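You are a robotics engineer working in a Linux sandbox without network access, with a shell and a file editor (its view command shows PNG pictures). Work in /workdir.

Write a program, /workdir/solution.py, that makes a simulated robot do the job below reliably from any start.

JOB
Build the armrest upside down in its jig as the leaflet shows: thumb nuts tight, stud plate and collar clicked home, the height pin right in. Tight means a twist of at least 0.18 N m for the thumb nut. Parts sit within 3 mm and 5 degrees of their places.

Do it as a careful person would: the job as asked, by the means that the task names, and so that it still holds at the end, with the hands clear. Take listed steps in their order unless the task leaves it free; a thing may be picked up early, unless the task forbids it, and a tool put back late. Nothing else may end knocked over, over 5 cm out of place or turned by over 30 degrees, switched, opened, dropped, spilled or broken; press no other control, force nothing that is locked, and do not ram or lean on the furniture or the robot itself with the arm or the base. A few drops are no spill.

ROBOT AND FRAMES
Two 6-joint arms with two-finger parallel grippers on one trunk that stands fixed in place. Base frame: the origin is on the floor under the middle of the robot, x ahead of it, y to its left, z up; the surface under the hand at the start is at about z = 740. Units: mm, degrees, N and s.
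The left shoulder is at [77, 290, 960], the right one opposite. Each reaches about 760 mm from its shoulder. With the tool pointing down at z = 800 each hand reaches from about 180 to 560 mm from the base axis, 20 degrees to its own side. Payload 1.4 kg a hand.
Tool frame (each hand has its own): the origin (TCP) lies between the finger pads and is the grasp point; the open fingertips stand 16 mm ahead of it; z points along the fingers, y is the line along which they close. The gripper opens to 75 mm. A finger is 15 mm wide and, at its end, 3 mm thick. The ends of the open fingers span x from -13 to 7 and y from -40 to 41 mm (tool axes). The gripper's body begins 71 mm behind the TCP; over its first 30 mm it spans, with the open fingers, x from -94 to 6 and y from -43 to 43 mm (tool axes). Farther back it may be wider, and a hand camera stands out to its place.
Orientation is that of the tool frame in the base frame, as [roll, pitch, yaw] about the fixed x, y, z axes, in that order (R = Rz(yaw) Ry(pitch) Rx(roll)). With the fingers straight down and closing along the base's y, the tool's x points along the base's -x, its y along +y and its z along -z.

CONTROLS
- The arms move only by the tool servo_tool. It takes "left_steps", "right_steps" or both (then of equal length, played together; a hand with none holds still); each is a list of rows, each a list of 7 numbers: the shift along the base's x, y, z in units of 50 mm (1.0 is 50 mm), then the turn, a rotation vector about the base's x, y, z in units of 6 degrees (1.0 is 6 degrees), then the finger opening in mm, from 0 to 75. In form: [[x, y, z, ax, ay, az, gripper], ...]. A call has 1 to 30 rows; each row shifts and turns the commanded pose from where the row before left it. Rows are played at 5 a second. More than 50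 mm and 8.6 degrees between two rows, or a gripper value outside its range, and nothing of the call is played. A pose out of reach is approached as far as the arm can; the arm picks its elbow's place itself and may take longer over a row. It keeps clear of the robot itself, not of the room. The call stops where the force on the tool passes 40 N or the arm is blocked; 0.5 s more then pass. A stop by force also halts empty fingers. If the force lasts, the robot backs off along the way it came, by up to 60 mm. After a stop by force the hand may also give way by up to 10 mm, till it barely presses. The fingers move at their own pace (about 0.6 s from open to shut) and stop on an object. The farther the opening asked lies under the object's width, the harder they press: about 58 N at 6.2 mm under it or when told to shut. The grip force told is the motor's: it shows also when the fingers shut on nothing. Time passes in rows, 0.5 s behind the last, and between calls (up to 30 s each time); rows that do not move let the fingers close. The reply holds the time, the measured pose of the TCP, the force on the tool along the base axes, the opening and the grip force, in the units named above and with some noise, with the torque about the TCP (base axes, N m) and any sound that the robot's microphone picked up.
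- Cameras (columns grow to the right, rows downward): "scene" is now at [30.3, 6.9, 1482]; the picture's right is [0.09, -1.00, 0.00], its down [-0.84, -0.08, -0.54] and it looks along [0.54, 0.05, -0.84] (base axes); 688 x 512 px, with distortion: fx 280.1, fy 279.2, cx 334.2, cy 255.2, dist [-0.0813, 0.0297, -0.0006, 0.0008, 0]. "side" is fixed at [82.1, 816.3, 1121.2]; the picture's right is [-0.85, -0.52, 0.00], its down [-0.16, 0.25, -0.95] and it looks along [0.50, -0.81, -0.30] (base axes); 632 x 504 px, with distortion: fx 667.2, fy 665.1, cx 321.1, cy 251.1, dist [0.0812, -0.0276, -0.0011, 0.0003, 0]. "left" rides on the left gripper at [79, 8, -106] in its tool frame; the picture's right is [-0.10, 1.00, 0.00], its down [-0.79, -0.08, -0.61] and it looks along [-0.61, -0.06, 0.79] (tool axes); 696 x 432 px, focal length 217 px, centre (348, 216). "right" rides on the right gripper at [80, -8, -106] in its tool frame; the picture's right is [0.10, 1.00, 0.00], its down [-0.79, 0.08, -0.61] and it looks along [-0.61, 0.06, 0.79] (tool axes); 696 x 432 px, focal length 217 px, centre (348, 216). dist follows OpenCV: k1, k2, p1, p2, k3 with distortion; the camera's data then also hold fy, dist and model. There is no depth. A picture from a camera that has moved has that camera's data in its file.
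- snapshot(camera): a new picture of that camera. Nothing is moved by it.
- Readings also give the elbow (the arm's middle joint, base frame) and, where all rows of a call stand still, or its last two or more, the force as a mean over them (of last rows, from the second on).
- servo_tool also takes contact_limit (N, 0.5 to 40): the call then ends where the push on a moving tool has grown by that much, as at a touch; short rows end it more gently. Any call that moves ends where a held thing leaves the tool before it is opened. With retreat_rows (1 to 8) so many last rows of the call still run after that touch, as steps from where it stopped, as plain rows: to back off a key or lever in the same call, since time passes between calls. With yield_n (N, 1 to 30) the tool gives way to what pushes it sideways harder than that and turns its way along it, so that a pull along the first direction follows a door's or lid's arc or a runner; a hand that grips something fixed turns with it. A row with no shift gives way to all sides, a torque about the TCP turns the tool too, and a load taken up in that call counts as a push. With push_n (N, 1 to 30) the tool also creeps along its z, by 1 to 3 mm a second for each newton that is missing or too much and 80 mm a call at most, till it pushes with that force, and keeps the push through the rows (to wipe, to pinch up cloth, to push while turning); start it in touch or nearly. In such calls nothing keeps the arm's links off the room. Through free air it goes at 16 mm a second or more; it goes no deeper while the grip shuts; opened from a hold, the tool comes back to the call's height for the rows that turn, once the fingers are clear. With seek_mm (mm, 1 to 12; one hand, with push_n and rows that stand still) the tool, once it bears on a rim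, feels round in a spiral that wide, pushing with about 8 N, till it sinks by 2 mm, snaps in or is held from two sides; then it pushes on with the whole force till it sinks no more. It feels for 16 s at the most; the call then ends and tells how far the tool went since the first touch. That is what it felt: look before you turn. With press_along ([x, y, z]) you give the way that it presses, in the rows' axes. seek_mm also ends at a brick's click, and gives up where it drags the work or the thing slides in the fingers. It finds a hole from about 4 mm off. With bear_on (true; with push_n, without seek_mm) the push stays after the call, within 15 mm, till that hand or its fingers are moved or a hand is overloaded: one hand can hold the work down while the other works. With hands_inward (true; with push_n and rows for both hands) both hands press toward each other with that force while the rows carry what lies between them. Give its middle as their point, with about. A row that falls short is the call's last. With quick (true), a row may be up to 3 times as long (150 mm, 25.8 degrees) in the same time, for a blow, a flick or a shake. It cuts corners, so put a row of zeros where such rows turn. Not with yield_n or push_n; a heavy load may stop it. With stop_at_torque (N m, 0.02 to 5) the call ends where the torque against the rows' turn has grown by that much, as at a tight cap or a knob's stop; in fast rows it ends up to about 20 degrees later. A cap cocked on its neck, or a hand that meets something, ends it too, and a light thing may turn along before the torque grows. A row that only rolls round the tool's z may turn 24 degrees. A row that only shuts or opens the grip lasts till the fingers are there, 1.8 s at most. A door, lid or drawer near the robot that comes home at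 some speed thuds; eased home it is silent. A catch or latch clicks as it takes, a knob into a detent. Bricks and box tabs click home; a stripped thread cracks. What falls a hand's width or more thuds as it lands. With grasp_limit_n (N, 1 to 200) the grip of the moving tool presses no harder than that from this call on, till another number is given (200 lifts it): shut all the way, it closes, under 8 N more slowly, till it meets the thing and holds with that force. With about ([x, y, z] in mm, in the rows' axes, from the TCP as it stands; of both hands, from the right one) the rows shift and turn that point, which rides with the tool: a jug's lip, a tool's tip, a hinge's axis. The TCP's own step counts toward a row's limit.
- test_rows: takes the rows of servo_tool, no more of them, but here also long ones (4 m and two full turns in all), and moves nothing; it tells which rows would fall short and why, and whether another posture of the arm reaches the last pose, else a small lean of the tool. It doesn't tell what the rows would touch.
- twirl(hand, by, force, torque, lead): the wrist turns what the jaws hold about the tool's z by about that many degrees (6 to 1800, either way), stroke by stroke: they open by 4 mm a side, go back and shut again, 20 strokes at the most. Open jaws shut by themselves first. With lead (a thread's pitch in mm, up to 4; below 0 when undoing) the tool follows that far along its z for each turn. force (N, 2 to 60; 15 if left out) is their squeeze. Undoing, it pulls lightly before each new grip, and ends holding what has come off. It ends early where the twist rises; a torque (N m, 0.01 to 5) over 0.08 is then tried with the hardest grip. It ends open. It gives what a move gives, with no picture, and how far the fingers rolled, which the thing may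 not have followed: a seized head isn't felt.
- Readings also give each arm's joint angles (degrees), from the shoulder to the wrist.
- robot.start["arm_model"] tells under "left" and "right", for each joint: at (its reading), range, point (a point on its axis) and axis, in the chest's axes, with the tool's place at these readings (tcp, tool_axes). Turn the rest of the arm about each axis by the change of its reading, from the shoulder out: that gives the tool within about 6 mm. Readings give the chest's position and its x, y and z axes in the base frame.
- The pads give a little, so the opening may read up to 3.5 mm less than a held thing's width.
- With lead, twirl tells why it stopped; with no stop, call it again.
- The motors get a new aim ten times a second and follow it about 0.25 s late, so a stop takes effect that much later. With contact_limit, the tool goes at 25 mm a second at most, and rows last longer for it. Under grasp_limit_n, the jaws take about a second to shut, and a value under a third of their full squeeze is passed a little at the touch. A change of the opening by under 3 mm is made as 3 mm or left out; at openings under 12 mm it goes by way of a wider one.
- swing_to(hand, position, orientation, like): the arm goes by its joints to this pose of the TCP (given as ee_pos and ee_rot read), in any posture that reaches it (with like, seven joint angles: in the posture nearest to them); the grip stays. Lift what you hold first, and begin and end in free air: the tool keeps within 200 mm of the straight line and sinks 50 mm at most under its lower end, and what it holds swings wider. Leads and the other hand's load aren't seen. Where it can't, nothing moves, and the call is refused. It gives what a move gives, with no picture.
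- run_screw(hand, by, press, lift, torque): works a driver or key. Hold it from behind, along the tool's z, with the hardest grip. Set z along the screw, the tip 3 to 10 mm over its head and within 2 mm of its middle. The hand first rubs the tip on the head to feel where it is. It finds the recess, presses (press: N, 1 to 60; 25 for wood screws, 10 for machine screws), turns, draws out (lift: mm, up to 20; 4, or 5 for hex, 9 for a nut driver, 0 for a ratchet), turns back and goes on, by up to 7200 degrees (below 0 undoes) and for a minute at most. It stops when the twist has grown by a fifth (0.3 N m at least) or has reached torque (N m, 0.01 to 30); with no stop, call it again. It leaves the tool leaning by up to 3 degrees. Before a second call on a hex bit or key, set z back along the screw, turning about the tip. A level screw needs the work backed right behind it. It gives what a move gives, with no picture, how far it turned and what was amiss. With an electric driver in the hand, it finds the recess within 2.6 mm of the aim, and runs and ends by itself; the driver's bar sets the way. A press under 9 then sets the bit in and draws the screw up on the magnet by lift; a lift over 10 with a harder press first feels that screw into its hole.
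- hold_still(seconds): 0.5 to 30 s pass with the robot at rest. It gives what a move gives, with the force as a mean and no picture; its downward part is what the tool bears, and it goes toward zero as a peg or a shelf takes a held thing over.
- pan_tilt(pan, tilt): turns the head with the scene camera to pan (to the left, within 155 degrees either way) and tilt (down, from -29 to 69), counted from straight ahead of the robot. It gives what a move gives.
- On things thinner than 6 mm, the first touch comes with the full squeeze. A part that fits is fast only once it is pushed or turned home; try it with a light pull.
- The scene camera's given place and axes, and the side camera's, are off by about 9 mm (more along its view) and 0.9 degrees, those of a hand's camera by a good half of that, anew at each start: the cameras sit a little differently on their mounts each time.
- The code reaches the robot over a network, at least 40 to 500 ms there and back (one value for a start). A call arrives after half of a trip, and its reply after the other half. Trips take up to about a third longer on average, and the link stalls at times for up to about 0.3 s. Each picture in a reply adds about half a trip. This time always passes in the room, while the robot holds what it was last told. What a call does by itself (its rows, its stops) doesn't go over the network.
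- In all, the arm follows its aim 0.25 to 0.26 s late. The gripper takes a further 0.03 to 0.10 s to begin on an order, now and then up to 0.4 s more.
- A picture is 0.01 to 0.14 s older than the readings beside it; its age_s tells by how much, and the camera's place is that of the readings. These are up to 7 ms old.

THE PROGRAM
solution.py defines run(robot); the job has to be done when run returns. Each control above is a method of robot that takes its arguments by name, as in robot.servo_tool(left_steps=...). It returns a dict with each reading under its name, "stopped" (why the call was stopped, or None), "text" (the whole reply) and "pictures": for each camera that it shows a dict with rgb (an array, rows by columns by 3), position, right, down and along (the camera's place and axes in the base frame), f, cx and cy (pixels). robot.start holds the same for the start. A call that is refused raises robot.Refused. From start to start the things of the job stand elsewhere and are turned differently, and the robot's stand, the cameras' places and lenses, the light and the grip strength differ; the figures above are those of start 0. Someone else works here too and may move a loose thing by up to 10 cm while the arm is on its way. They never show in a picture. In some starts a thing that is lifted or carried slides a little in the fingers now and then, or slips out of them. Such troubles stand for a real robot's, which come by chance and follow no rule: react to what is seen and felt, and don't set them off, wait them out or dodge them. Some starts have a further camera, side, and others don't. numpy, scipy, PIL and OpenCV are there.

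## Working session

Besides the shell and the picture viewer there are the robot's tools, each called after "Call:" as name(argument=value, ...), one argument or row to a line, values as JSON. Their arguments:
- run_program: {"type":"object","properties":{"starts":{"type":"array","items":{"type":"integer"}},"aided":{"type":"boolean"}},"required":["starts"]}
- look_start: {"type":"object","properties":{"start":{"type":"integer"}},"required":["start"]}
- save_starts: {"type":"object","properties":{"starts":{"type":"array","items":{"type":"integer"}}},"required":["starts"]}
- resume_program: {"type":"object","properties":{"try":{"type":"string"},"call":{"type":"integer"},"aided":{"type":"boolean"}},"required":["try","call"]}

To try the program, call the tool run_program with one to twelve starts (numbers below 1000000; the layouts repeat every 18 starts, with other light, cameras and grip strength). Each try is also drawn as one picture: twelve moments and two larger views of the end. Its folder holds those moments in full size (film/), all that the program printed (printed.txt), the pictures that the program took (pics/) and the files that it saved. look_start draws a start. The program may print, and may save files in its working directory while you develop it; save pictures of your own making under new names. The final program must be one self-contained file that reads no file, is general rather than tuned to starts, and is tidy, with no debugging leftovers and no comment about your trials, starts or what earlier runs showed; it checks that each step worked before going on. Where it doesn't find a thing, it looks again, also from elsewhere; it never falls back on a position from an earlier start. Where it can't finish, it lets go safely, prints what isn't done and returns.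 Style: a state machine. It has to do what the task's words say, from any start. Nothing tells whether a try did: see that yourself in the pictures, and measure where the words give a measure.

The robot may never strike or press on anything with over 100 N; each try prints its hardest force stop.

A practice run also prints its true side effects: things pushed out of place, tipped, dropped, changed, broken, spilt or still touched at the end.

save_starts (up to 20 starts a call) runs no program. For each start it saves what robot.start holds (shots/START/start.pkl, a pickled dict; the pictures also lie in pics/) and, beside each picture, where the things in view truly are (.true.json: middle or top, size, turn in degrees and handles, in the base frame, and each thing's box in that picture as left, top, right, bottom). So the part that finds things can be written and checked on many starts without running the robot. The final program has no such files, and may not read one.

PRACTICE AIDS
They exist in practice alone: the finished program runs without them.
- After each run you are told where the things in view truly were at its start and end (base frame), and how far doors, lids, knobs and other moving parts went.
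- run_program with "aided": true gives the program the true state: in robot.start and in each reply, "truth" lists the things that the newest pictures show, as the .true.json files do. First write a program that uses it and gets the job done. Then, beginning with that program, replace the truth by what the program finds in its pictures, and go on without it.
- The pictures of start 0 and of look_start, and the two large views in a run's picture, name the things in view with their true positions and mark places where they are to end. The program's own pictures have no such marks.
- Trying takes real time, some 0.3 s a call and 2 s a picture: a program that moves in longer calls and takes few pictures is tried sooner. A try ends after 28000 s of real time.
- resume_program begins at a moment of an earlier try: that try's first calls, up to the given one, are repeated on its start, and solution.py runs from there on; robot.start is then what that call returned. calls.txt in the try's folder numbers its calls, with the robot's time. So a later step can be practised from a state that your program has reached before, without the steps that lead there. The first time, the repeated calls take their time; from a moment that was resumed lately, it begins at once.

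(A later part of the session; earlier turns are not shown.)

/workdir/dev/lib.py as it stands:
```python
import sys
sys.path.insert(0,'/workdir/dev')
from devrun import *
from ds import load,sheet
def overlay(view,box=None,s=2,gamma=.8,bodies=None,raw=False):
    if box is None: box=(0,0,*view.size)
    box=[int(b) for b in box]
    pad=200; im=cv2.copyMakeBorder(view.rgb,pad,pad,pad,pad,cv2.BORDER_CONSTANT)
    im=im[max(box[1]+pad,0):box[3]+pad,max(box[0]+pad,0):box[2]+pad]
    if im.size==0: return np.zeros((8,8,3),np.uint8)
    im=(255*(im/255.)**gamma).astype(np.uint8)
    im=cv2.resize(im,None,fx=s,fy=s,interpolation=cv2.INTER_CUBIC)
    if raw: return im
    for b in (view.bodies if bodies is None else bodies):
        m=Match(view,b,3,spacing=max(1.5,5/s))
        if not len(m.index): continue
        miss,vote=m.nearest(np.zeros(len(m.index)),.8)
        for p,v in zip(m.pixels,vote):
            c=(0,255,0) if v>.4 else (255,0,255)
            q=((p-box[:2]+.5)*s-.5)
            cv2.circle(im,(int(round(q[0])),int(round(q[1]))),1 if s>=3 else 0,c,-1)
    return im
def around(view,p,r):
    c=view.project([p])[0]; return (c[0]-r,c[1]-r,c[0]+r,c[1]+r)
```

```bash
cd /workdir && sed -n 1,330p src/75_skills.py
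```

```text
# ---------------------------------------------------------------- what a hand does with a part

def shows_there(view, part):
    """Whether a picture bears out the part's pose: True, False, or None if too little of it would show."""
    shown, share = support([view], part.body)
    if share < 0.5 and shown > 40: log('support', part.kind.name, round(shown), round(share, 2))
    return None if shown < 40 else bool(share > 0.33)


def check_around(arm):
    """Makes sure that the last picture shows the loose parts near the hand where they are thought to be."""
    for part in arm.world.lying([arm.held]) if arm.view.quality else ():
        if not part.seated and np.linalg.norm(part.middle - arm.pose[:3, 3]) < 200:
            shown, share = support([arm.view], part.body)
            if shown > 70 and share < 0.3 and find_among([arm.view], part, [part.pose], lambda pose: spread(1, 1)) < 0.4:
                raise Missing(part)


def way_back(arm, tool, opening):
    """The direction in which the open hand best leaves a pose, and how far it goes to be clear."""
    hand, least, best = Probe.of_hand(arm.side, opening), min(arm.aim(tool)[2], 1.5), []
    distances = np.arange(5, 101, 5.0)
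    for way in unit(np.array([Z - tool[:3, 2], -tool[:3, 2], Z, Z - tool[:3, 2] + 0.7 * tool[:3, 0],
                              -tool[:3, 2] - 0.6 * tool[:3, 0], Z - tool[:3, 2] - 0.7 * X])):
        poses = along(way, distances, tool)
        joints, room = arm.reaches(poses)
        free = np.minimum(hand.clearance(poses, arm.world.obstacles(), 13), arm.link_room(joints, 13))
        count = max(1, min(np.argmin(np.r_[(room > least) & (free > -0.5), False]),
                           np.argmax(np.r_[(free > 12) & (distances > 38), True]) + 1))
        worth = free[count - 1] / 2 + min(count, 6) + 2 * min(free[:count].min(), 4) - count / 20
        best.append((worth + 2 * min(room[0] - least, 0), way, distances[count - 1]))
    return max(best, key=lambda offer: offer[0])[1:]


def withdraw(arm):
    """Takes the empty hand away from what it is near."""
    if arm.free_room(arm.joints[None])[0] < arm.MARGIN:
        way, distance = way_back(arm, arm.pose, arm.gap)
        arm.line(along(way, distance, arm.pose), pace=10)


def rise(arm, height):
    """Raises the hand to a height, or takes it home where it does not freely go up."""
    distances = np.arange(10, height - arm.pose[2, 3] + 10, 10)
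    offers = [(0, None)]
    for way in (Z, Z - 0.5 * X, Z - X) if len(distances) else ():
        poses = along(way, distances, arm.pose)
        joints, room = arm.reaches(poses)
        free = arm.free_room(joints)
        count = np.argmin(np.r_[(room > 2) & (free > min(free[0] - 1.5, 5)), False])
        offers.append((count, poses[count - 1]))
    count, pose = max(offers, key=lambda offer: offer[0])
    if count:
        arm.line(pose, pace=20)
    if arm.pose[2, 3] < height - 20:
        arm.go_home()


def widest(arm, tool, width, but):
    """The opening that leaves most room both to the part and to what stands around it."""
    openings = np.minimum(width + np.array([6, 8, 11, 14, 18]), 75)
    rooms = [min(Probe.of_hand(arm.side, opening).clearance(tool[None], arm.world.obstacles(but), 10)[0], (opening - width) / 2)
             + 0.01 * opening for opening in openings]
    return openings[np.argmax(rooms)]


def steer(arm, goal, loose, within, tries=3, out=None):
    """Looks and corrects until the tool is at a goal that depends on what is seen; most exactly if a way out is given."""
    for _ in range(tries):
        if out is None:
            arm.arrive(goal(), within, 2)
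        else:
            arm.land(goal(), out)
        view = arm.look(loose)
        if arm.held:
            follow_hold(arm)
        for part in loose[:1] if view else ():
            if not part.seated and shows_there(view, part) is False:
                raise Missing(part)
        miss = arm.pose[:3, 3] - goal()[:3, 3]
        log('steer', miss, to_twist(inv(goal()) @ arm.pose)[3:])
        miss -= 0 if out is None else 0.7 * out * (miss @ out)
        if view and max(np.linalg.norm(miss), 1.2 * apart(arm.pose, goal())[1]) < within:
            return True
    return False


def reach_for(arm, part, tool, opening):
    """Brings the open fingers round a part, to the place that a tool pose has on it."""
    way, distance = way_back(arm, tool, opening)
    planned = part.pose
    log('reach', part.kind.name, arm.side, 'open', opening, 'way', way, distance)
    arm.grip(opening)
    arm.travel(arm.aim(along(way, distance, tool))[1])

    def goal(height):
        return lambda: along(way, height, part.kind.twin(part.pose, planned) @ inv(planned) @ tool)

    steer(arm, goal(distance), [part], 6.0, 1)
    check_around(arm)
    if distance > 25:
        steer(arm, goal(20), [part], 2.5, 2)
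    steer(arm, goal(8), [part], 1.5, 3, way)
    arm.line(goal(0)(), pace=3)
    if not arm.look([part]) or apart(arm.pose, goal(0)())[0] > 1.8:
        steer(arm, goal(0), [part], 1.2, 2, way)
    log('at', arm.pose[:3, 3] - goal(0)()[:3, 3])


def take(arm, part, grasp, tool):
    """Grips a part that lies free and measures how it sits in the fingers."""
    width, kind = grasp.widths[0], part.kind
    log('take', kind.name, 'grasp', to_twist(grasp.poses[0]), 'skew', grasp.skews[0])
    opening = widest(arm, tool, width, [part])
    if kind.shape.half.min() < 5:
        room = Probe.of_hand(arm.side, opening).clearance(along(-Z, np.arange(4.0), tool), arm.world.obstacles([part]), 2)
        tool = along(-Z, np.argmax(room < 0.3), tool)
    part.node.cov = part.node.cov + upright_spread(part.pose, 2, 0.05, 0.05, 2)
    reach_for(arm, part, tool, opening)
    arm.grip(0)
    if not (-14 if grasp.skews[0] else -6) < arm.gap - width < 3:
        arm.grip(opening)
        raise Missing(part)
    part.node.pose = arm.pose @ pinched(kind, inv(arm.pose) @ part.pose, width)
    skew = grasp.skews[0]
    part.node.cov = part.node.cov + upright_spread(part.pose, 1.0, 0.05 + skew / 10 + 0.5 * (kind.weight < 0.4), 0.05 + skew / 4, 1 + skew / 4)
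    view = arm.look([part])
    hold = inv(view.chain[0].pose if view else arm.pose) @ part.pose
    arm.held, arm.hold, arm.pinch, arm.emphasis = part, Node(hold), arm.gap, None
    arm.shown, moved = hold_in_picture(arm, hold, 0.15)
    arm.hold = Node(arm.shown if moved else hold)
    arm.note_edges()
    log('hold', to_twist(inv(grasp.poses[0]) @ inv(kind.twin(hold, inv(grasp.poses[0])))), 'bias', to_twist(inv(hold) @ arm.shown), moved)


def lift(arm):
    """Raises the held part until it is clear of its neighbours."""
    heights, offers = np.arange(5, 71, 5.0), []
    for way in (Z, Z - 0.3 * X, Z - 0.7 * X):
        poses = along(way, heights, arm.pose)
        joints, room = arm.reaches(poses)
        free = arm.free_room(joints)
        count = min(np.argmin(np.r_[(room > 0) & (free > min(free[0], 0) - 1.5), False]),
                    np.argmax(np.r_[(free > arm.MARGIN + 8) & (heights > 12), True]) + 1)
        offers += [(min(free[count - 1], arm.MARGIN + 4) + 6 * way[0], poses[count - 1])] if count else []
    if offers and arm.line(max(offers, key=lambda offer: offer[0])[1], pace=8):
        raise Trouble(f"the {arm.held.kind.name} does not come up")
    arm.look()
    follow_hold(arm)


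def hold_in_picture(arm, start, gain):
    """Where the last picture shows the held part, and whether that is farther from a pose than errors would explain."""
    (near, near_edges), (far, far_edges) = arm.hold_seen(start, 1.0, 2.0), arm.hold_seen(start, 5.0, 8.0)
    better = (far_edges.beyond(near_edges) - near_edges.beyond(far_edges)) / max(near_edges.weight.sum(), 30)
    log('   shares', round(near_edges.votes().sum() / max(near_edges.weight.sum(), 1), 2), round(better, 2), to_twist(inv(start) @ near), to_twist(inv(start) @ far))
    return (far, True) if better > gain else (near, False)


def follow_hold(arm):
    """Compares the held part with how it last showed, and takes over any change."""
    shown, moved = hold_in_picture(arm, arm.shown, 0.08)
    node = Node(shown)
    edges = Match(*arm.with_load(node), 3)
    node.pose = arm.shown
    change = np.sqrt(edges.linear()[0] ** 2 @ edges.votes() / (edges.votes().sum() + 10)) if len(edges.index) else 0
    if moved or change > 0.9:
        log('SLIP', change, to_twist(inv(arm.shown) @ shown))
        arm.hold = Node(shown @ inv(arm.shown) @ arm.hold.pose)
        arm.shown = shown
    arm.note_edges()


def second_look(arm):
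    """Measures the hold with both hand cameras, since one alone tells little about what lies along its sight."""
    part, before = arm.held, arm.hold.pose
    first = arm.look()
    second = first and inspect(arm.other, part, [first], 280)
    arm.other.go_home()
    if not second:
        return
    own, body = arm.with_load(Node(before))
    body.emphasis = None
    fits, least = [], 0.7 * support([own], body)[1]
    for mm, degrees in ((1.5, 2), (4, 6), (4, 15), (4, 30)):
        node = Node(before, slip_spread(before, mm, degrees) + spread(0.3, 0.3))
        own, body = arm.with_load(node)
        body.emphasis, beside = None, copy.copy(second)
        beside.bodies = [body if other is part.body else other for other in second.bodies]
        for _ in range(1 + (degrees > 10)):
            Fit([own, beside], [node]).capture(int(4 * mm))
        Fit([own, beside], [node]).settle()
        own_share, (shown, share) = support([own], body)[1], support([beside], body)
        sound = own_share > least and share > 0.4 and shown > 40
        fits.append((own_share + share - 0.003 * degrees - 0.01 * mm, sound, node.pose))
        log('  both', round(least / 0.7, 2), round(own_share, 2), round(shown), round(share, 2), to_twist(inv(before) @ part.kind.twin(node.pose, before)))
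    _, sound, hold = max(fits, key=lambda fit: fit[0])
    if sound:
        arm.hold, arm.emphasis = Node(part.kind.twin(hold, before)), None
        arm.shown = arm.hold_seen(arm.hold.pose, 0.7, 1.5)[0]
        arm.note_edges()
        log('SECOND', to_twist(inv(before) @ arm.hold.pose))


def let_go(arm):
    """Opens the fingers and draws the hand back."""
    part, tool = arm.held, arm.pose
    part.put(tool @ arm.hold.pose, spread(1, 1))
    arm.held = arm.hold = None
    arm.grip(widest(arm, tool, arm.gap + 2, [part]))
    withdraw(arm)


def find_among(views, part, poses, cov):
    """Fits a part from each of some poses and keeps the one that the pictures bear out best; gives its share."""
    results = []
    for pose in poses:
        part.node.pose, part.node.cov = pose, cov(pose)
        fit = Fit(views, [part.node]).settle()
        shown, share = support(views, part.body)
        results.append(((share - 0.3) * np.sqrt(shown), share * (shown > 40), part.pose, fit.cov + spread(0.1, 0.1)))
    _, share, part.node.pose, part.node.cov = max(results, key=lambda result: result[0])
    return share


def lay_down(arm, pose, down):
    """Sets the held part on the bench at a pose and sees where it has come to lie."""
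    part = arm.held
    part.lays += 1

    def goal(height):
        return lambda: along(Z, height, pose) @ inv(arm.hold.pose)

    steer(arm, goal(20), [], 5.0, 1)
    steer(arm, goal(4), [], 2.0, 2)
    arm.press(-Z, 2, 1.6)
    arm.look(pressed=True)
    follow_hold(arm)
    let_go(arm)
    view = arm.look()
    poses = [part.kind.tipped(part.pose, down), part.kind.levelled(part.pose)]
    poses += [along(way, 5, pose) for pose in poses for way in (X, Y, -X, -Y)]
    share = find_among([view], part, poses, lambda pose: upright_spread(pose, 4, 0.1, 0.1, 6)) if view else 0
    log('laid', round(share, 2), to_twist(part.pose), true_of(part.kind.name))
    if share < 0.55:
        raise Missing(part)


def fingertip_poses(arm, points, way, lean, count=8000):
    """Random poses of the shut hand, leaning from a direction, whose foremost corner is at one of some points."""
    uniform = arm.dice.uniform
    turns = (turn_onto(Z, way) @ rot(Z, uniform(0, 360, count)) @ rot(X, lean * uniform(0, 1, count) ** 0.7)
             @ rot(Z, uniform(0, 360, count)))
    tips = carry(frame(turns), grid((-6, 7), (-3, 3), TIP))
    ahead = tips @ way
    weights = unit(np.exp(ahead - ahead.max(1, keepdims=True))) ** 2
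    corner = np.sum(weights[..., None] * tips, 1)
    corner += np.outer(ahead.max(1) - corner @ way, way)
    return frame(turns, points[arm.dice.integers(len(points), size=count)] - corner)


def flat_spots(part):
    """Points on level stretches of a part's top, near its middle."""
    middle = carry(part.pose, [part.kind.balance])[0]
    heights = np.arange(middle[2] + 60, 0, -1.0)
    columns = grid(*2 * [np.arange(-36, 37, 6)], 0)[:, None] + middle * [1, 1, 0] + np.outer(heights, Z)
    inside = part.kind.shape.height(carry(inv(part.pose), columns), 1) < 0.01
    tops = (heights[inside.argmax(1)] * inside.any(1)).reshape(13, 13).astype(np.float32)
    level = (cv2.morphologyEx(tops, cv2.MORPH_GRADIENT, np.ones((3, 3))) < 2.5) & (tops > 0)
    return (columns[:, 0] * [1, 1, 0] + np.outer(tops + 0.5, Z))[level.ravel()]


def tipping(arm, tools, joints):
    """The cost of downward pushes whose line of force misses the middle line of the armrest's narrow foot."""
    tips, force = carry(tools, [TIP * Z])[:, 0], thrust(arm.side, joints, -Z) @ arm.world.base[:3, :3].T
    miss = tips[:, 0] + force[:, 0] * (tips[:, 2] - JIG) / np.maximum(-force[:, 2], 0.1)
    return (miss / 11) ** 2 + (force[:, 1] / 0.29) ** 4


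class Touch:
    """The best pose in which shut fingertips push on one of some points of a part and then follow it some way."""

    def __init__(self, arms, part, points, way, onward):
        self.part, self.way, self.cost = part, way, np.inf
        for arm in arms if len(points) else ():
            tools = fingertip_poses(arm, points, way, 60 if abs(way[2]) > 0.5 else 88)
            costs, joints = strain(arm, tools)
            costs += (angle_between(tools[:, :3, 2], way) / 35) ** 2 + strain(arm, along(way, -25, tools))[0] / 2
            if onward[2] < -0.5:
                costs += tipping(arm, tools, joints)
            some = np.argsort(costs)[:min(300, np.isfinite(costs).sum())]
            tools, hand, others = tools[some], Probe.of_hand(arm.side, 0), arm.world.obstacles([part])
            room = [hand.clearance(along(onward, share, tools), others, 8) for share in (0, 0.5, 1)]
            room += [arm.link_room(joints[some], 8, alone=True), 2 * hand.clearance(along(way, -4, tools), [part.body], 4) - 4]
            for cost, tool in zip(costs[some] + cramped(np.min(room, 0)), tools):
                if cost < self.cost:
                    self.cost, self.arm, self.tool = cost, arm, tool

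    def begin(self):
        """Brings the fingertips to 4 mm before the part."""
        if self.cost == np.inf:
            raise Trouble(f"no way to push the {self.part.kind.name}")
        arm = self.arm
        log('touch', arm.side, to_twist(self.tool), self.cost)
        withdraw(arm.other)
        arm.other.go_home()
        withdraw(arm)
        arm.grip(0)
        arm.travel(arm.aim(along(self.way, -25, self.tool))[1])
        steer(arm, lambda: along(self.way, -25, self.tool), [], 5.0, 1)
        check_around(arm)
        steer(arm, lambda: along(self.way, -4, self.tool), [], 1.5, 2, -self.way)
        return arm

    def end(self):
        self.arm.arrive(along(self.way, -22, self.arm.pose), 4, pace=5)
        self.arm.grip(30)
        return self.arm


def poke(arms, part, way, newtons, travel):
    """Pushes a part down with a force, or sideways by a distance, since the armrest tips easily; gives the arm."""
    touch = Touch(arms, part, carry(part.pose, part.kind.presses), way, way * travel)
    arm = touch.begin()
    if way[2] < -0.5:
        arm.press(way, min(newtons, 6), 1.6 + travel / 12)
        start, clicks, lean = arm.pose[0, 3], arm.clicks, 0
        for force in np.minimum(np.arange(14, newtons + 15, 5), newtons):
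            arm.press(way, force, 1.2, aside=-X * np.clip(2.5 * (lean - 2), 0, 12))
            lean = arm.pose[0, 3] - start
```

```bash
cd /workdir && sed -n 331,600p src/75_skills.py
```

```text
            if arm.clicks > clicks or abs(lean) > 16:
                break
        arm.press(way, 1, 1.6)
    else:
        arm.nudge(way, 4 + min(travel, 7) + 2.5)
    return touch.end()


def pulls(arm, part, least):
    """Level shifts that bring a part nearer to an arm without meeting anything, the most helpful first."""
    toward = unit((carry(arm.world.base, [arm_base(arm.side)])[0] - part.middle) * [1, 1, 0])
    bodies = [body for body in arm.world.obstacles([part]) if body is not arm.world.rests]
    load, distances, shifts = Probe.of_shape(part.kind.shape), np.arange(5, 66, 5), []
    for way in rot(Z, [0, 20, -20, 40, -40]) @ toward:
        free = load.clearance(along(way, distances + 6, along(Z, 3, part.pose)), bodies, 2) > 0.5
        shifts.append(way * 5 * np.argmin(np.r_[free, False]))
    return sorted((pull for pull in shifts if pull @ toward > least), key=lambda pull: -pull @ toward)


def drag(touch, pull):
    """Draws a part along the bench under the fingertips."""
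    arm, part = touch.begin(), touch.part
    newtons = 3 + 2 * part.kind.weight
    arm.press(-Z, newtons, 1.8)
    arm.press(-Z, newtons, np.linalg.norm(pull) / 20, aside=pull)
    arm.press(-Z, 1, 1.2)
    part.lose(*(part.kind.levelled(pose) for pose in along(pull, np.linspace(0.5, 1.1, 7), part.pose)))
    return touch.end()


def back_out(arm, seat):
    """Draws the held part off its seat."""
    arm.line(along(seat.out, seat.travel + 10 - seat.lack(arm.pose @ arm.hold.pose), arm.pose), pace=5)


class Insertion:
    """Brings the held part to its seat and works it in."""

    GENTLE = 5.0  # N
    TRIES, SECOND_LOOKS, SEEKS = 10, (0, 2, 5, 8), (4, 7, 9)

    def __init__(self, arm, seat, release):
        self.arm, self.seat = arm, seat
        self.short = seat.lack(release)
        self.turn = inv(seat.pose) @ along(seat.out, -self.short, release)
        self.depth = min(seat.travel - max(self.short, seat.snap), 6)
        self.seen, self.hold = None, arm.hold.pose

    def goal(self, height, aside=(0, 0, 0)):
        return lambda: shift(*aside) @ along(self.seat.out, height, self.seat.pose @ self.turn) @ inv(self.arm.hold.pose)

    def lack(self):
        """How far the part still has to go, by a new picture; a push on the column may have rocked the armrest."""
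        arm, seat = self.arm, self.seat
        rocking = seat.guides if seat.on_column else []
        resting = [(part.node, part.node.pose, part.node.cov) for part in rocking]
        for part in rocking:
            part.node.cov = spread((0.4, 0.8, 0.8), (4, 0.3, 0.3))
        arm.look(rocking, pressed=True)
        follow_hold(arm)
        self.seen = arm.view.chain[0].pose @ arm.hold.pose
        for node, pose, cov in resting:
            log('rock', to_twist(inv(pose) @ node.pose))
            self.seen = pose @ inv(node.pose) @ self.seen
            node.pose, node.cov = pose, cov
        log('lack', to_twist(inv(seat.pose) @ seat.kind.twin(self.seen, seat.pose)), true_of(seat.kind.name))
        return seat.lack(self.seen)

    def in_line(self):
        """Whether the last picture shows the part square over its seat."""
        return self.seat.holds(self.seen, self.seat.travel)

    def approach(self):
        ahead = self.goal(self.seat.travel + 12)
        self.arm.travel(self.arm.aim(ahead())[1])
        steer(self.arm, ahead, self.seat.guides, 5.0, 1)

    def make_room(self):
        """Shoves the liner that is already in up to its own end of the column."""
        travel, wall = self.seat.travel, self.seat.pose[:3, 0]
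        steer(self.arm, self.goal(travel + 4, 5 * wall), self.seat.guides, 1.5, 2)
        for height, aside in ((travel - 5, 5), (travel - 5, -3), (travel - 4, 1), (travel + 6, 1)):
            self.arm.line(self.goal(height, aside * wall)(), pace=2.5)

    def work_in(self):
        """Sets the part on its seat, each time where the opening is then likeliest to be; tells whether it went in."""
        arm, seat = self.arm, self.seat
        spots = grid(*2 * [np.arange(-5.2, 5.3, 0.4)], 0) @ turn_onto(Z, seat.out).T
        close = np.exp(-0.5 * np.sum((spots[:, None] - spots) ** 2, 2) / 0.9 ** 2)
        odds = prior = sum(share * np.exp(-0.5 * np.sum(spots ** 2, 1) / width ** 2) for share, width in ((1, 1.3), (0.12, 3)))
        spots = spots + seat.roomy * seat.pose[:3, 0]
        for attempt in range(self.TRIES):
            if attempt in self.SECOND_LOOKS and self.check_hold() > 1.2:
                odds = prior
            if seat.kind is LINER and not seat.roomy and attempt % 4 == 0:
                self.make_room()
            spot = np.argmax(close @ odds)
            hover = self.goal(seat.travel + 3.5, spots[spot])
            arm.land(hover(), seat.out)
            steer(arm, hover, seat.guides, 0.9, 1 if attempt else 3, seat.out)
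            arm.land(hover(), seat.out, beyond=3.5 + max(self.depth, 5))
            may_seek = seat.kind is not PIN and attempt in self.SEEKS
            if (self.feed() or may_seek and self.seek() and self.feed()) and self.sink():
                return True
            odds = odds * (1 - 0.8 * close[spot])
            back_out(arm, seat)
            self.check_shift()
        return False

    def check_hold(self):
        """Looks at the hold with both cameras; gives the millimetres by which it was mistaken."""
        before = self.arm.hold.pose
        second_look(self.arm)
        self.check_shift()
        return apart(before, self.arm.hold.pose)[0]

    def check_shift(self):
        """Calls for a new plan if the hand would now have to stand much otherwise than was planned."""
        distance, angle = apart(inv(self.hold), inv(self.seat.kind.twin(self.arm.hold.pose, self.hold)))
        room = self.arm.aim(self.goal(np.array([self.short, self.seat.travel + 12]))())[2].min()
        if distance > 5 or angle > 6 or room < 0:
            raise Shifted(f"the {self.seat.kind.name} has shifted in the fingers")

    def seek(self):
        """Lets the arm feel round for the opening; tells whether the part sank."""
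        return "sank" in (self.arm.press(-self.seat.out, 8, 1, seek_mm=4) or "")

    def feed(self):
        """Moves the part past each edge on which it may catch; tells whether it followed."""
        lack, edges = self.lack(), self.seat.edges
        for before, edge in zip(edges[:1] + edges, edges):
            if edge < before and self.short <= edge - self.depth and lack > edge - self.depth:
                self.arm.nudge(-self.seat.out, before - edge)
                lack = self.lack()
            if self.short <= edge - self.depth and lack > edge - self.depth / 2 or not self.in_line():
                return False
        return True

    def sink(self):
        """Brings the part the rest of the way; tells whether it is far enough in to be let go."""
        arm, seat = self.arm, self.seat
        if seat.kind is PIN:
            arm.nudge(-seat.out, max(seat.lack(self.seen) - self.short, 0) + 2 * (self.short < 1))
            return self.lack() < self.short + 5
        if seat.kind is NUT:
            arm.press(-Z, self.GENTLE, 1.4)
            Strokes(arm, seat, inv(arm.hold.pose), arm.held).begin_thread(self.turn)
        elif self.short > seat.snap or seat.kind is LINER:
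            arm.line(self.goal(self.short, -0.5 * seat.roomy * seat.pose[:3, 0])(), pace=4, contact_limit=18)
            return self.lack() < max(self.short + 4, seat.travel / 3)
        else:
            arm.press(-Z, self.GENTLE, 1.4 + seat.travel / 14)
        lack = self.lack()
        if lack > max(self.short, seat.snap) + 2.5 and self.in_line():
            arm.press(-Z, 2.5 * self.GENTLE, 2.4)
            lack = self.lack()
        arm.press(-Z, 1, 1.6)
        return lack < max(self.short + 2.5, seat.travel / 3, seat.snap + 2)


class Strokes:
    """Turns a nut on its stud by circling it with the hand, as far at a time as there is room."""

    OPENING, STEP, PITCH = 35.0, 5.0, 1.0
    TIGHT, AMPLE = 0.24, 0.38  # N m; both lie above what is asked, because the motors tell the torque only roughly

    def __init__(self, arm, seat, grasp, part):
        self.arm, self.seat, self.grasp, self.part = arm, seat, grasp, part
        self.lack = seat.shorts[0]
        spins = np.arange(0, 360, self.STEP)
        tools = np.array([along(Z, lack, seat.pose) @ frame(rot(Z, spins)) @ grasp for lack in (0, self.lack)]).reshape(-1, 4, 4)
        joints, room = arm.reaches(tools)
        some = np.flatnonzero((room > 8) & (np.abs(joints[:, 4]) < 72))
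        free = np.zeros(len(tools), bool)
        free[some] = ((Probe.of_hand(arm.side, self.OPENING).clearance(tools[some], arm.world.obstacles([part]), 5) > 3.5)
                      & (arm.link_room(joints[some], 5, alone=True) > 3.5))
        self.free = free.reshape(2, -1).all(0)
        runs = [0]
        for free in np.tile(self.free, 2):
            runs.append((runs[-1] + 1) * free)
        self.first, self.span = self.STEP * (np.argmax(runs) - 1), self.STEP * (min(max(runs), 23) - 1)

    @classmethod
    def longest(cls, arms, seat, part):
        grasps = [frame(DOWN @ rot(Y, lean), (0, 0, height)) @ shift(z=5 - TIP) for lean in range(-60, 31, 10) for height in (18, 20.5)]
        return max((cls(arm, seat, grasp, part) for arm in arms for grasp in grasps),
                   key=lambda strokes: strokes.span - angle_between(strokes.grasp[:3, 2], -Z) / 2 - 2 * strokes.grasp[2, 3])

    def nut(self, spin):
        return along(Z, self.lack, self.seat.pose) @ frame(rot(Z, spin))

    def tool(self, spin):
        return self.nut(spin) @ self.grasp

    def turn(self, start, end, pace, still=0, **options):
        """Circles from one spin to another by so many degrees a row; tells why it was stopped, if it was."""
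        spins = start + (end - start) * eased(int(abs(end - start) / pace) + 3)
        return self.arm.play(np.vstack([steps_between(self.arm.aim(self.tool(spins))[0]), np.zeros((still, 6))]), **options)

    def twist(self):
        """The torque about the stud that the last reading tells."""
        arm = self.arm
        lever = (arm.read - inv(arm.world.base) @ self.nut(0))[:3, 3] / 1000
        return arm.reply[arm.side + "_torque"][2] + np.cross(lever, arm.reply[arm.side + "_contact_force"])[2]

    def begin_thread(self, turn):
        """Gives the nut its first turn, so that it stays on the stud."""
        spin = np.degrees(np.arctan2(turn[1, 0], turn[0, 0]))
        ahead = self.free[(round(spin / self.STEP) - np.arange(1, 13)) % len(self.free)]
        self.turn(spin, spin - self.STEP * max(np.argmin(np.r_[ahead, False]), 1), 5, push_n=4, press_along=[0, 0, -1], stop_at_torque=0.4)

    def measure(self):
        """Sees how far the nut still stands over its place."""
        self.part.put(self.nut(0), upright_spread(self.seat.pose, 0.4, 0.7, 0.3, 1))
        view = self.arm.look([self.part] + self.seat.guides)
        if view and shows_there(view, self.part) is False:
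            raise Missing(self.part)
        self.lack = self.seat.lack(self.part.pose)
        log('nut at', round(self.lack, 2), self.arm.pose[:3, 3] - self.tool(self.first)[:3, 3], true_of('thumb nut'))

    def stroke(self, idle=(0,), shut=True, enough=np.inf):
        """One stroke, in as many pieces as idle twists are given, and back; gives the twist beyond them after each piece."""
        arm, twists = self.arm, []
        start, options = arm.pose, {"push_n": 3, "press_along": [0, 0, -1], "stop_at_torque": 0.9} if shut else {}
        if shut:
            arm.grip(0)
            if not 20 < arm.gap < 29:
                arm.grip(self.OPENING)
                raise Missing(self.part)
        spins = np.linspace(self.first, self.first - self.span, len(idle) + 1)
        for spin, end, friction in zip(spins, spins[1:], idle):
            stopped = self.turn(spin, end, 8, still=5, **options)
            twists.append(1.0 if stopped and "torque" in stopped else self.twist() - friction)
            if stopped or len(twists) > 1 and np.mean(twists[-2:]) > enough:
                break
        turned = -to_twist(arm.pose @ inv(start))[5]
        log('stroke', stopped, turned, np.array(twists))
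        arm.grip(self.OPENING)
        self.lack -= shut * turned / 360 * self.PITCH
        arm.line(self.tool(self.first - turned))
        self.turn(self.first - turned, self.first, 8)
        arm.arrive(self.tool(self.first), 1.2, 2)
        self.measure()
        arm.arrive(self.tool(self.first), 1.5, 2)
        return twists

    def tighten(self):
        """Runs the nut down, then turns it on bit by bit until it takes an ample twist."""
        self.lack = self.seat.lack(self.part.pose)
        self.part.put(self.nut(0), upright_spread(self.seat.pose, 0.4, 0.7, 0.3, 1))
        reach_for(self.arm, self.part, self.tool(self.first), self.OPENING)
        for _ in range(int((self.lack / self.PITCH + 2) * 360 / self.span)):
            if self.lack < 0.9 or self.stroke()[0] > self.TIGHT and self.lack < 2:
                break
        if self.lack > 2:
            raise Trouble("the thumb nut does not run down")
        idle, twists = self.stroke(np.zeros(int(self.span / 30) + 2), shut=False), [0]
        for _ in range(int(1000 / self.span)):
            twists += self.stroke(np.clip(idle, 0, None), enough=self.AMPLE)
            if np.mean(twists[-2:]) > self.AMPLE:
                break
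        if np.mean(twists[-2:]) < self.TIGHT:
            raise Trouble("the thumb nut does not come tight")
        return np.mean(twists[-2:])
```

```bash
cd /workdir && cat src/80_job.py src/60_survey.py
```

```text
# ---------------------------------------------------------------- the job

SEARCH_ORDER = [COLUMN, PAD, PLATE, STRIP, NUT, PIN, LINER, COLLAR, BRACKET, SPACER]


class Job:
    """The state machine: each state is a method that returns the next one."""

    PATIENCE = 18  # picks, searches and troubles allowed for one seat
    WORTH_FETCHING, WORTH_CLEARING = 9, 24  # costs of a plan
    FAR = 580.0  # mm from an arm's base
    FIRM = 27.0  # N that click a part home

    def __init__(self, robot):
        self.robot = robot
        self.arms = [Arm(robot, side) for side in SIDES]
        self.arms[0].other, self.arms[1].other = self.arms[::-1]
        self.dice = np.random.default_rng(2)
        self.seats = armrest()
        self.world = self.seat = self.plan = self.arm = self.offers = self.grasp = self.insertion = self.origin = self.failed = self.trouble = None
        self.efforts = self.misses = self.presses = self.drags = self.relatches = 0
        self.entered = False  # whether the part was seen to go into its seat

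    def run(self, state):
        while state:
            try:
                state = state()
            except Exception as trouble:
                print(trouble)
                log('TROUBLE', trouble, '' if isinstance(trouble, Trouble) else traceback.format_exc())
                if isinstance(trouble, Missing):
                    trouble.part.lose()
                elif isinstance(trouble, Stopped) and state == self.pick and not self.arm.held:
                    self.plan.part.lose()
                self.efforts += 1
                self.misses += state == self.pick and not isinstance(trouble, (Missing, Dropped))
                self.failed, self.trouble = state, trouble
                state = None if state == self.give_up else self.recover if self.efforts < self.PATIENCE else self.give_up
            checkpoint(self, state)

    # ------------------------------------------------ finding things

    def locate(self):
        """Finds the bench with the head's camera, and where the hand cameras sit."""
        for arm in self.arms:
            arm.swing([arm.HOME[arm.side]])
        for pan, tilt in ((None, None), (0, 55), (-25, 55), (25, 55)):
            if pan is not None:
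                self.robot.pan_tilt(pan=pan, tilt=tilt)
            world = find_bench(self.robot.snapshot(camera="scene")["pictures"]["scene"])
            if world:
                break
        else:
            raise Trouble("the jig is not to be seen")
        for arm in self.arms:
            arm.world = world
            if not arm.find_mount() and not arm.find_mount():
                raise Trouble(f"the {arm.side} camera does not show the fingers")
        self.world = world
        return self.search

    def search(self):
        """Looks for the parts whose places are not known: near where they last were, else all over the bench."""
        world = self.world
        for wide in (False, True, True):
            lost = sorted((part for part in world.parts if not part.body), key=lambda part: SEARCH_ORDER.index(part.kind))
            traces = [trace for part in lost for trace in part.traces]
            spots = open_ground(world)
            if not wide:
                spots = spots[(np.linalg.norm(spots[:, None, :2] - np.reshape(traces, (-1, 4, 4))[:, :2, 3], axis=2) < 135).any(1)]
            if not lost or not len(spots):
                continue
            height = min(115, 15 + 2 * max(part.kind.shape.radius for part in lost))
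            for arm in self.arms:
                rise(arm, height + 45)
                if arm.order < 60:
                    arm.grip(75)
            world.doubt(spots, height)
            try:
                views = survey(self.arms, spots, most=18 if wide else 6, distances=(200, 330) if wide else (170, 280))
            finally:
                world.unknown = []
            if not views:
                continue
            near = np.linalg.norm(spots[:, :2], axis=1).min() < 60
            finder = Finder(views, spots, self.dice, [seat.top for seat in self.seats[:4] if seat.part and near])
            for part in lost:
                hints = [seat.pose for seat in self.seats if seat.kind is part.kind and not seat.part]
                least = max(6.5 if wide else 5.5, part.kind.shape.radius / 8)
                finder.find(part, least, hints + [part.kind.levelled(trace) for trace in part.traces])
                part.traces = []
        return self.choose

    # ------------------------------------------------ the next part

    def choose(self):
        """Takes up the next seat of the leaflet and plans how to fill it."""
        seat = next((seat for seat in self.seats if not seat.part), None)
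        if seat is not self.seat:
            self.seat = seat
            self.efforts = self.misses = self.presses = self.drags = 0
            self.entered = False
        if self.unlatched() > 0 and self.relatches < 5:
            return self.relatch
        if not seat:
            return self.review
        self.efforts += 1
        if self.efforts >= self.PATIENCE:
            return self.give_up
        parts = [part for part in self.world.lying() if part.kind is seat.kind and not part.seated]
        if not parts or any(part.traces for part in self.world.parts):
            return self.search
        for part in parts:
            if seat.holds(part.pose, seat.entry) and self.presses < 3:
                self.plan = Plan(self.world, self.arms, part, seat)
                self.arm = self.arm or self.arms[0]
                return self.confirm
        self.offers = sorted((pick for part in parts for pick in Plan(self.world, self.arms, part, seat).picks()),
                             key=lambda pick: pick.cost)
        part = self.offers[0].plan.part if self.offers else parts[self.efforts % len(parts)]
        self.plan = Plan(self.world, self.arms, part, seat)
        cost = self.offers[0].cost if self.offers else np.inf
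        if self.in_the_way(part):
            return self.put_aside(self.in_the_way(part))
        far = self.distance(self.nearer_arm(part), part) > self.FAR
        if far and cost > self.WORTH_FETCHING + 6 * self.drags and self.drags < 4:
            return self.fetch
        return self.clear if cost > self.WORTH_CLEARING else self.pick

    def distance(self, arm, part):
        return np.linalg.norm((carry(self.world.base, [arm_base(arm.side)])[0] - part.middle)[:2])

    def nearer_arm(self, part):
        return min(self.arms, key=lambda arm: self.distance(arm, part))

    def neighbours(self, part, points, reach):
        """The other loose parts near some points, the nearest first."""
        gaps = {other: other.kind.shape.height(carry(inv(other.pose), points), reach).min()
                for other in self.world.lying([part]) if not other.seated}
        return sorted((other for other in gaps if gaps[other] < reach), key=gaps.get)

    def in_the_way(self, part):
        """A loose part that lies on this one, or where this one has to go."""
        load, seat = Probe.of_shape(part.kind.shape), self.seat
        lifted, entering = along(Z, np.arange(4, 41, 4), part.pose), along(seat.out, np.arange(0, seat.travel + 13, 4), seat.pose)
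        for other in self.world.lying([part]):
            if not other.seated and (load.clearance(lifted, [other.body]).min() < -1 or load.clearance(entering, [other.body]).min() < 8):
                return other
        return None

    def put_aside(self, blocker):
        """Plans to lay a part well away from the one that is next; without such a plan the job goes on as it can."""
        part = self.plan.part
        if blocker:
            log('blocker', blocker.kind.name)
            around = Body(Shape([prism(circle(part.kind.shape.radius + 30, *part.middle[:2], 8), 0, 60)], step=100), [])
            self.offers = Plan(self.world, self.arms, blocker, keep_off=[around]).picks() or self.offers
        if not self.offers:
            raise Trouble(f"no way to take the {part.kind.name}")
        return self.pick

    def clear(self):
        """Finds the neighbour that hinders the next part most."""
        part, blocker = self.plan.part, None
        least = self.offers[0].cost - 6 if self.offers else np.inf
        near = self.neighbours(part, [part.middle, self.seat.pose[:3, 3]], 70 + part.kind.shape.radius)
        for other in near[:5]:
            body, other.body = other.body, None
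            cost = min([np.inf] + [pick.cost for pick in Plan(self.world, self.arms, part, self.seat).picks()])
            other.body = body
            if cost < least:
                least, blocker = cost, other
        return self.put_aside(blocker or (near[self.efforts % 2 % len(near)] if near and not self.offers else None))

    def fetch(self):
        """Draws a part nearer that lies at the end of the arms' reach."""
        part = self.plan.part
        self.drags += 1
        blocker = next(iter(self.neighbours(part, [part.middle - 55 * X], 45)), None)
        for arm in sorted(self.arms, key=lambda arm: self.distance(arm, part)):
            for pull in pulls(arm, part, 45 if blocker and self.drags == 1 else 20):
                touch = Touch([arm], part, flat_spots(part), -Z, pull)
                if touch.cost < np.inf:
                    log('drag', pull)
                    self.arm = drag(touch, pull)
                    return self.search
        return self.put_aside(blocker)

    def pick(self):
        self.plan, cost, self.arm, self.grasp, tool = self.offers[min(self.misses, len(self.offers) - 1)]
        log('pick cost', cost)
        self.origin, self.entered = self.plan.part.pose, False
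        self.arm.other.go_home()
        take(self.arm, self.plan.part, self.grasp, tool)
        lift(self.arm)
        return self.deliver

    def deliver(self):
        """Carries the held part to its seat, if the hand can get there as it now holds it."""
        arm = self.arm
        costs, poses = self.plan.seating(arm, Grasps([inv(arm.hold.pose)], self.grasp.widths, [0], [0]), grace=3)
        if not np.isfinite(costs.min()):
            return self.lay
        release = poses[costs.argmin()]
        if arm.held.kind is NUT:
            strokes = Strokes(arm, self.seat, inv(arm.hold.pose), arm.held)
            release = strokes.nut(strokes.first) if strokes.span > 0 else release
        self.insertion = Insertion(arm, self.seat, release)
        self.insertion.approach()
        return self.insert

    def lay(self):
        """Lays the held part where it can be taken better, or where it is out of the way."""
        arm, plan, part = self.arm, self.plan, self.arm.held
        grasp = Grasps([inv(arm.hold.pose)], self.grasp.widths, [0], [0])
        bodies = self.world.obstacles([part])
        for goal in (plan, Plan(self.world, self.arms, part, keep_off=plan.keep_off)):
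            costs, leans = goal.laying(arm, grasp, grace=3)
            for k in np.argsort(costs, axis=None)[:min(np.isfinite(costs).sum(), 60)]:
                rest, stand, _ = np.unravel_index(k, costs.shape)
                pose = goal.places.stands[stand] @ leans[rest, 0]
                poses = along(Z, np.array([1.0, 20]), pose)
                if np.isfinite(holding(arm, poses, grasp, bodies, grace=3)).all():
                    try:
                        way = arm.route(arm.aim(poses[1] @ grasp.poses[0])[1])
                    except Trouble:
                        continue
                    log('lay', costs.ravel()[k], to_twist(pose))
                    arm.swing(way)
                    lay_down(arm, pose, -goal.places.rests[rest, 2, :3])
                    return self.choose
        return self.put_back

    def put_back(self):
        """Lays the held part where it was taken from."""
        arm = self.arm
        arm.travel(arm.aim(along(Z, 20, self.origin) @ inv(arm.hold.pose))[1])
        lay_down(arm, self.origin, -self.origin[2, :3])
        self.misses += 1
        return self.choose

    # ------------------------------------------------ putting it in

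    def insert(self):
        if not self.insertion.work_in():
            raise Trouble(f"the {self.seat.kind.name} does not find its seat")
        let_go(self.arm)
        self.presses, self.entered = 0, True
        return self.confirm

    def tighten(self):
        """Runs a nut down its stud, stroke by stroke, until it takes the twist."""
        seat, part = self.seat, self.plan.part
        strokes = Strokes.longest(self.arms, seat, part)
        log('strokes', strokes.arm.side, strokes.first, strokes.span, to_twist(strokes.grasp))
        if strokes.span < 15:
            raise Trouble("no room to turn the thumb nut")
        self.arm = strokes.arm
        withdraw(self.arm.other)
        self.arm.other.go_home()
        withdraw(self.arm)
        print(f"the thumb nut takes a twist of {strokes.tighten():.2f} N m")
        seat.loose = False
        withdraw(self.arm)
        return self.confirm

    def confirm(self):
        """Looks whether the part sits in its place; it may need a push, or lie beside it."""
        arm, seat, part = self.arm, self.seat, self.plan.part
        views = []
        for enough in (0.5, 0.5, 0.3 if self.entered else 0.42):
            views += filter(None, [inspect(arm, part, views) if views else arm.look()])
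            poses = [part.pose] + list(along(seat.out, np.arange(0, max(seat.lack(part.pose), 0) + 4, 3), part.kind.twin(seat.pose, part.pose)))
            share = find_among(views, part, poses, lambda pose: spread(1.2, 1.2))
            log('confirm', part.kind.name, round(share, 2), to_twist(inv(seat.pose) @ part.kind.twin(part.pose, seat.pose)), true_of(part.kind.name))
            if share < enough:
                continue
            inside, clicked = seat.holds(part.pose, seat.entry), self.unlatched() < 0
            if inside and seat.loose:
                return self.tighten
            if inside and seat.snap and not clicked and self.presses < 3:
                return self.push
            lack = seat.entry if seat.snap and clicked else seat.play + 0.5 * self.presses
            if seat.holds(part.pose, lack, 1.6 if len(views) == 1 else 5):
                seat.fill(part, views)
                print(f"the {part.kind.name} is in its place")
                return self.choose
            if len(views) > 1:
                return self.push if inside and self.presses < 3 else self.choose
        raise Missing(part)

    def push(self):
        """Presses a part home that stands proud of its seat."""
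        seat, part = self.seat, self.plan.part
        self.presses += 1
        newtons = self.FIRM - 1 + self.presses if seat.snap else 8 * self.presses
        self.arm = poke(self.arms, part, -seat.out, newtons, max(seat.lack(part.pose), 0))
        return self.confirm

    def unlatched(self):
        """How many more clicks the seated parts should have made than were heard."""
        return sum(bool(seat.snap and seat.part) for seat in self.seats) - sum(arm.clicks for arm in self.arms)

    def relatch(self):
        """Presses on the topmost part that can be reached, since one under it has popped out of its catch."""
        self.relatches += 1
        stack = [seat.part for seat in self.seats if seat.part and seat.kind not in (PAD, BRACKET, PIN)]
        for part in reversed(stack):
            if Touch(self.arms, part, carry(part.pose, part.kind.presses), -Z, -Z).cost < np.inf:
                self.arm = poke(self.arms, part, -Z, self.FIRM + 1, 2)
                break
        return self.choose

    def review(self):
        """Looks whether the finished armrest still sits in its jig, and takes the hands away."""
        root, column, bracket = (next(seat for seat in self.seats if seat.kind is kind) for kind in (PAD, COLUMN, BRACKET))
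        withdraw(self.arm)
        root.part.node.cov = spread(1.5, (3, 1, 1))
        Fit(list(filter(None, [inspect(self.arm, column.part)])), [root.part.node]).settle()
        log('review', to_twist(inv(root.nominal) @ PAD.twin(root.part.pose, root.nominal)))
        sits = root.holds(root.part.pose, root.play)
        if not sits and self.presses < 2:
            self.presses += 1
            self.arm = poke(self.arms, bracket.part, -Z, 10, 5)
            return self.review
        for arm in self.arms:
            withdraw(arm)
            arm.go_home()
        if not sits:
            print("not done: the armrest does not sit right in its jig")
        elif self.unlatched() > 0:
            print("not done: the stud plate or the collar has not clicked home")
        else:
            print("the armrest is built")

    # ------------------------------------------------ when things go wrong

    def recover(self):
        """Gets the hands clear after a trouble, and looks at what may have caused it."""
        if not self.world:
            return self.locate
        arm = self.arm
        for empty in self.arms:
            if not empty.held:
                withdraw(empty)
        if not arm or not arm.held:
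            if arm and arm.look():
                check_around(arm)
            return self.choose
        if self.plan.seat and self.seat.holds(arm.pose @ arm.hold.pose, self.seat.travel + 5) and self.failed != self.recover:
            back_out(arm, self.seat)
        if arm.free_room(arm.joints[None])[0] < arm.MARGIN:
            lift(arm)
        arm.other.go_home()
        if self.failed == self.pick or isinstance(self.trouble, Shifted):
            return self.deliver
        return self.lay if self.failed == self.insert or self.efforts % 2 else self.deliver

    def give_up(self):
        """Sets down what is held, takes the hands away and tells what is not done."""
        for arm in self.arms if self.world else ():
            try:
                if arm.held:
                    arm.press(-Z, 3, 6)
                    let_go(arm)
                withdraw(arm)
                arm.go_home()
            except (Trouble, self.robot.Refused) as trouble:
                print(trouble)
        print("not done:", ", ".join(seat.kind.name for seat in self.seats if not seat.part))


def run(robot):
    job = Job(robot)
    job.run(job.locate)
# ---------------------------------------------------------------- looking over the bench

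def open_ground(world):
    """Spots on the table where a loose part may lie."""
    spots = grid(np.arange(-280, 231, 30), np.arange(-510, 421, 30), 15)
    return spots[world.leaflet.shape.height(carry(inv(world.leaflet.pose), spots)) > 5]


def survey(arms, spots, wanted=2.2, most=18, distances=(200, 330)):
    """Pictures that show every spot from several sides."""
    views, seen, stuck, need = [], [], [], np.full(len(spots), wanted)
    for _ in range(most):
        offers = [(0, None, None, None)]
        for arm in arms:
            if arm.held or stuck.count(arm) > 1:
                continue
            joints, cameras = arm.viewpoints(spots[need > 0.3], distances, 4000)
            sights = unit(cameras[:, None, :3, 3] - spots)
            gain = np.clip((arm.shows(cameras, spots) - 0.45) / 0.45, 0, 1) * np.clip(sights[..., 2] / 0.6, 0, 1)
            for earlier, amount in seen:
                gain *= 1 - amount * np.clip(1 - angle_between(sights, earlier) / 35, 0, 1)
            worth = np.minimum(gain, need) @ (0.4 + need / wanted) * (1 - arm.sweep(arm.joints, joints) / 6000)
            offers.append((worth.max(initial=0), arm, joints, worth))
        best, arm, joints, worth = max(offers, key=lambda offer: offer[0])
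        if best < 0.02 * len(spots):
            break
        if arm.other.sweep(arm.other.joints, arm.HOME[arm.other.side]) > 40 and arm.other.pose[1, 3] * SIDES[arm.side] > -150:
            arm.other.go_home()
        if not arm.visit_best(joints, worth):
            stuck.append(arm)
        elif view := arm.look():
            sights = unit(view.pose[:3, 3] - spots)
            gain = np.clip((arm.shows(view.pose[None], spots)[0] - 0.45) / 0.45, 0, 1) * np.clip(sights[:, 2] / 0.6, 0, 1)
            amount = gain.copy()
            for earlier, share in seen:
                gain *= 1 - share * np.clip(1 - angle_between(sights, earlier) / 35, 0, 1)
            need = np.maximum(need - gain, 0)
            seen.append((sights, amount))
            views.append(view)
            if need.max() <= 0.3:
                break
    return views


def inspect(arm, part, earlier=(), farthest=200):
    """A close picture of one part from a broad side from which it has not been seen yet, or None."""
    shape = part.kind.shape
    points = carry(part.pose, shape.cloud[::len(shape.cloud) // 30 + 1])
    joints, cameras = arm.viewpoints(part.middle[None], (110 + shape.radius / 2, farthest + shape.radius / 2))
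    spokes = points - part.middle
    breadth = np.sum(np.cross(unit(cameras[:, None, :3, 3] - part.middle), spokes) ** 2, 2) + shape.radius ** 2 / 8
    worth = np.mean(arm.shows(cameras, points) * breadth, 1) * (1 - arm.sweep(arm.joints, joints) / 4000)
    for view in earlier:
        sine = np.linalg.norm(np.cross(unit(cameras[:, :3, 3] - part.middle), unit(view.pose[:3, 3] - part.middle)), axis=1)
        worth *= np.minimum(sine / 0.8, 1)
    others = [body for body in arm.world.in_sight() + arm.other.as_seen() if body is not part.body]
    order = np.argsort(-worth)
    worth[order[120:]] = 0
    for k in order[:120]:
        worth[k] *= 1 - hidden_by(others, points, cameras[k, :3, 3]).mean()
    return arm.look() if arm.visit_best(joints, worth) else None
```

```bash
cd /workdir && cat tmp/t23.py && ls runs | tail -30 && ls runs/039_start32 && ls runs/039_start32/film | head -20
```

```text
import sys; sys.path.insert(0,'dev'); sys.path.insert(0,'tmp')
from lib import *
import re,ast
def calls(path):
    for blk in open(path).read().split('\n# ')[0:]:
        head,_,rest=blk.partition('\n')
        m=re.match(r'#? ?(\d+) (\w+) (\{.*\})',head)
        if not m: continue
        r={'text':rest}
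        for l in rest.split('\n'):
            k,_,v=l.partition(': ')
            if k.startswith(('left_','right_')):
                try: r[k]=ast.literal_eval(v)
                except: pass
        yield int(m[1]),m[2],ast.literal_eval(m[3]),r
if __name__=='__main__':
    run,s,a,b=sys.argv[1],sys.argv[2],int(sys.argv[3]),int(sys.argv[4])
    cmd=None
    for n,k,kw,r in calls(f'runs/{run}/raw.txt'):
        if k!='servo_tool' or s+'_steps' not in kw or n>b or n<a: continue
        p=pose_of(s,r)
        if cmd is None: cmd=p.copy()
        else:
            for row in np.array(kw[s+'_steps']):
                cmd=frame(Rotation.from_rotvec(row[3:6]*6,degrees=True).as_matrix()@cmd[:3,:3],cmd[:3,3]+50*row[:3])
        q,room=solve_joints(s,p); qc,rc=solve_joints(s,cmd)
        print(n,'read',q.round(1),'room %.1f'%room,'cmd-read',(qc-q).round(1),'room %.1f'%rc,r[s+'_contact_force'],r[s+'_torque'],'OUT' if 'out of reach' in r['text'] else '')
        if 'now the measured' in r['text']: cmd=p.copy()
010_start13
010_start14
010_start15
010_start16
010_start9
011_start14
032_start18
034_start18
035_start23
035_start33
035_start35
035_start38
035_start42
035_start44
036_start42
037_start19
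037_start21
037_start22
037_start25
037_start27
037_start28
038_start23
039_start29
039_start30
039_start31
039_start32
039_start34
039_start36
039_start37
039_start43
calls.txt
cp
film
film.png
log.txt
pics
printed.txt
raw.txt
solution.py
views
00_0s.png
01_48s.png
02_168s.png
03_269s.png
04_416s.png
05_814s.png
06_1001s.png
07_1372s.png
08_1688s.png
09_2084s.png
10_2839s.png
11_3012s.png
```

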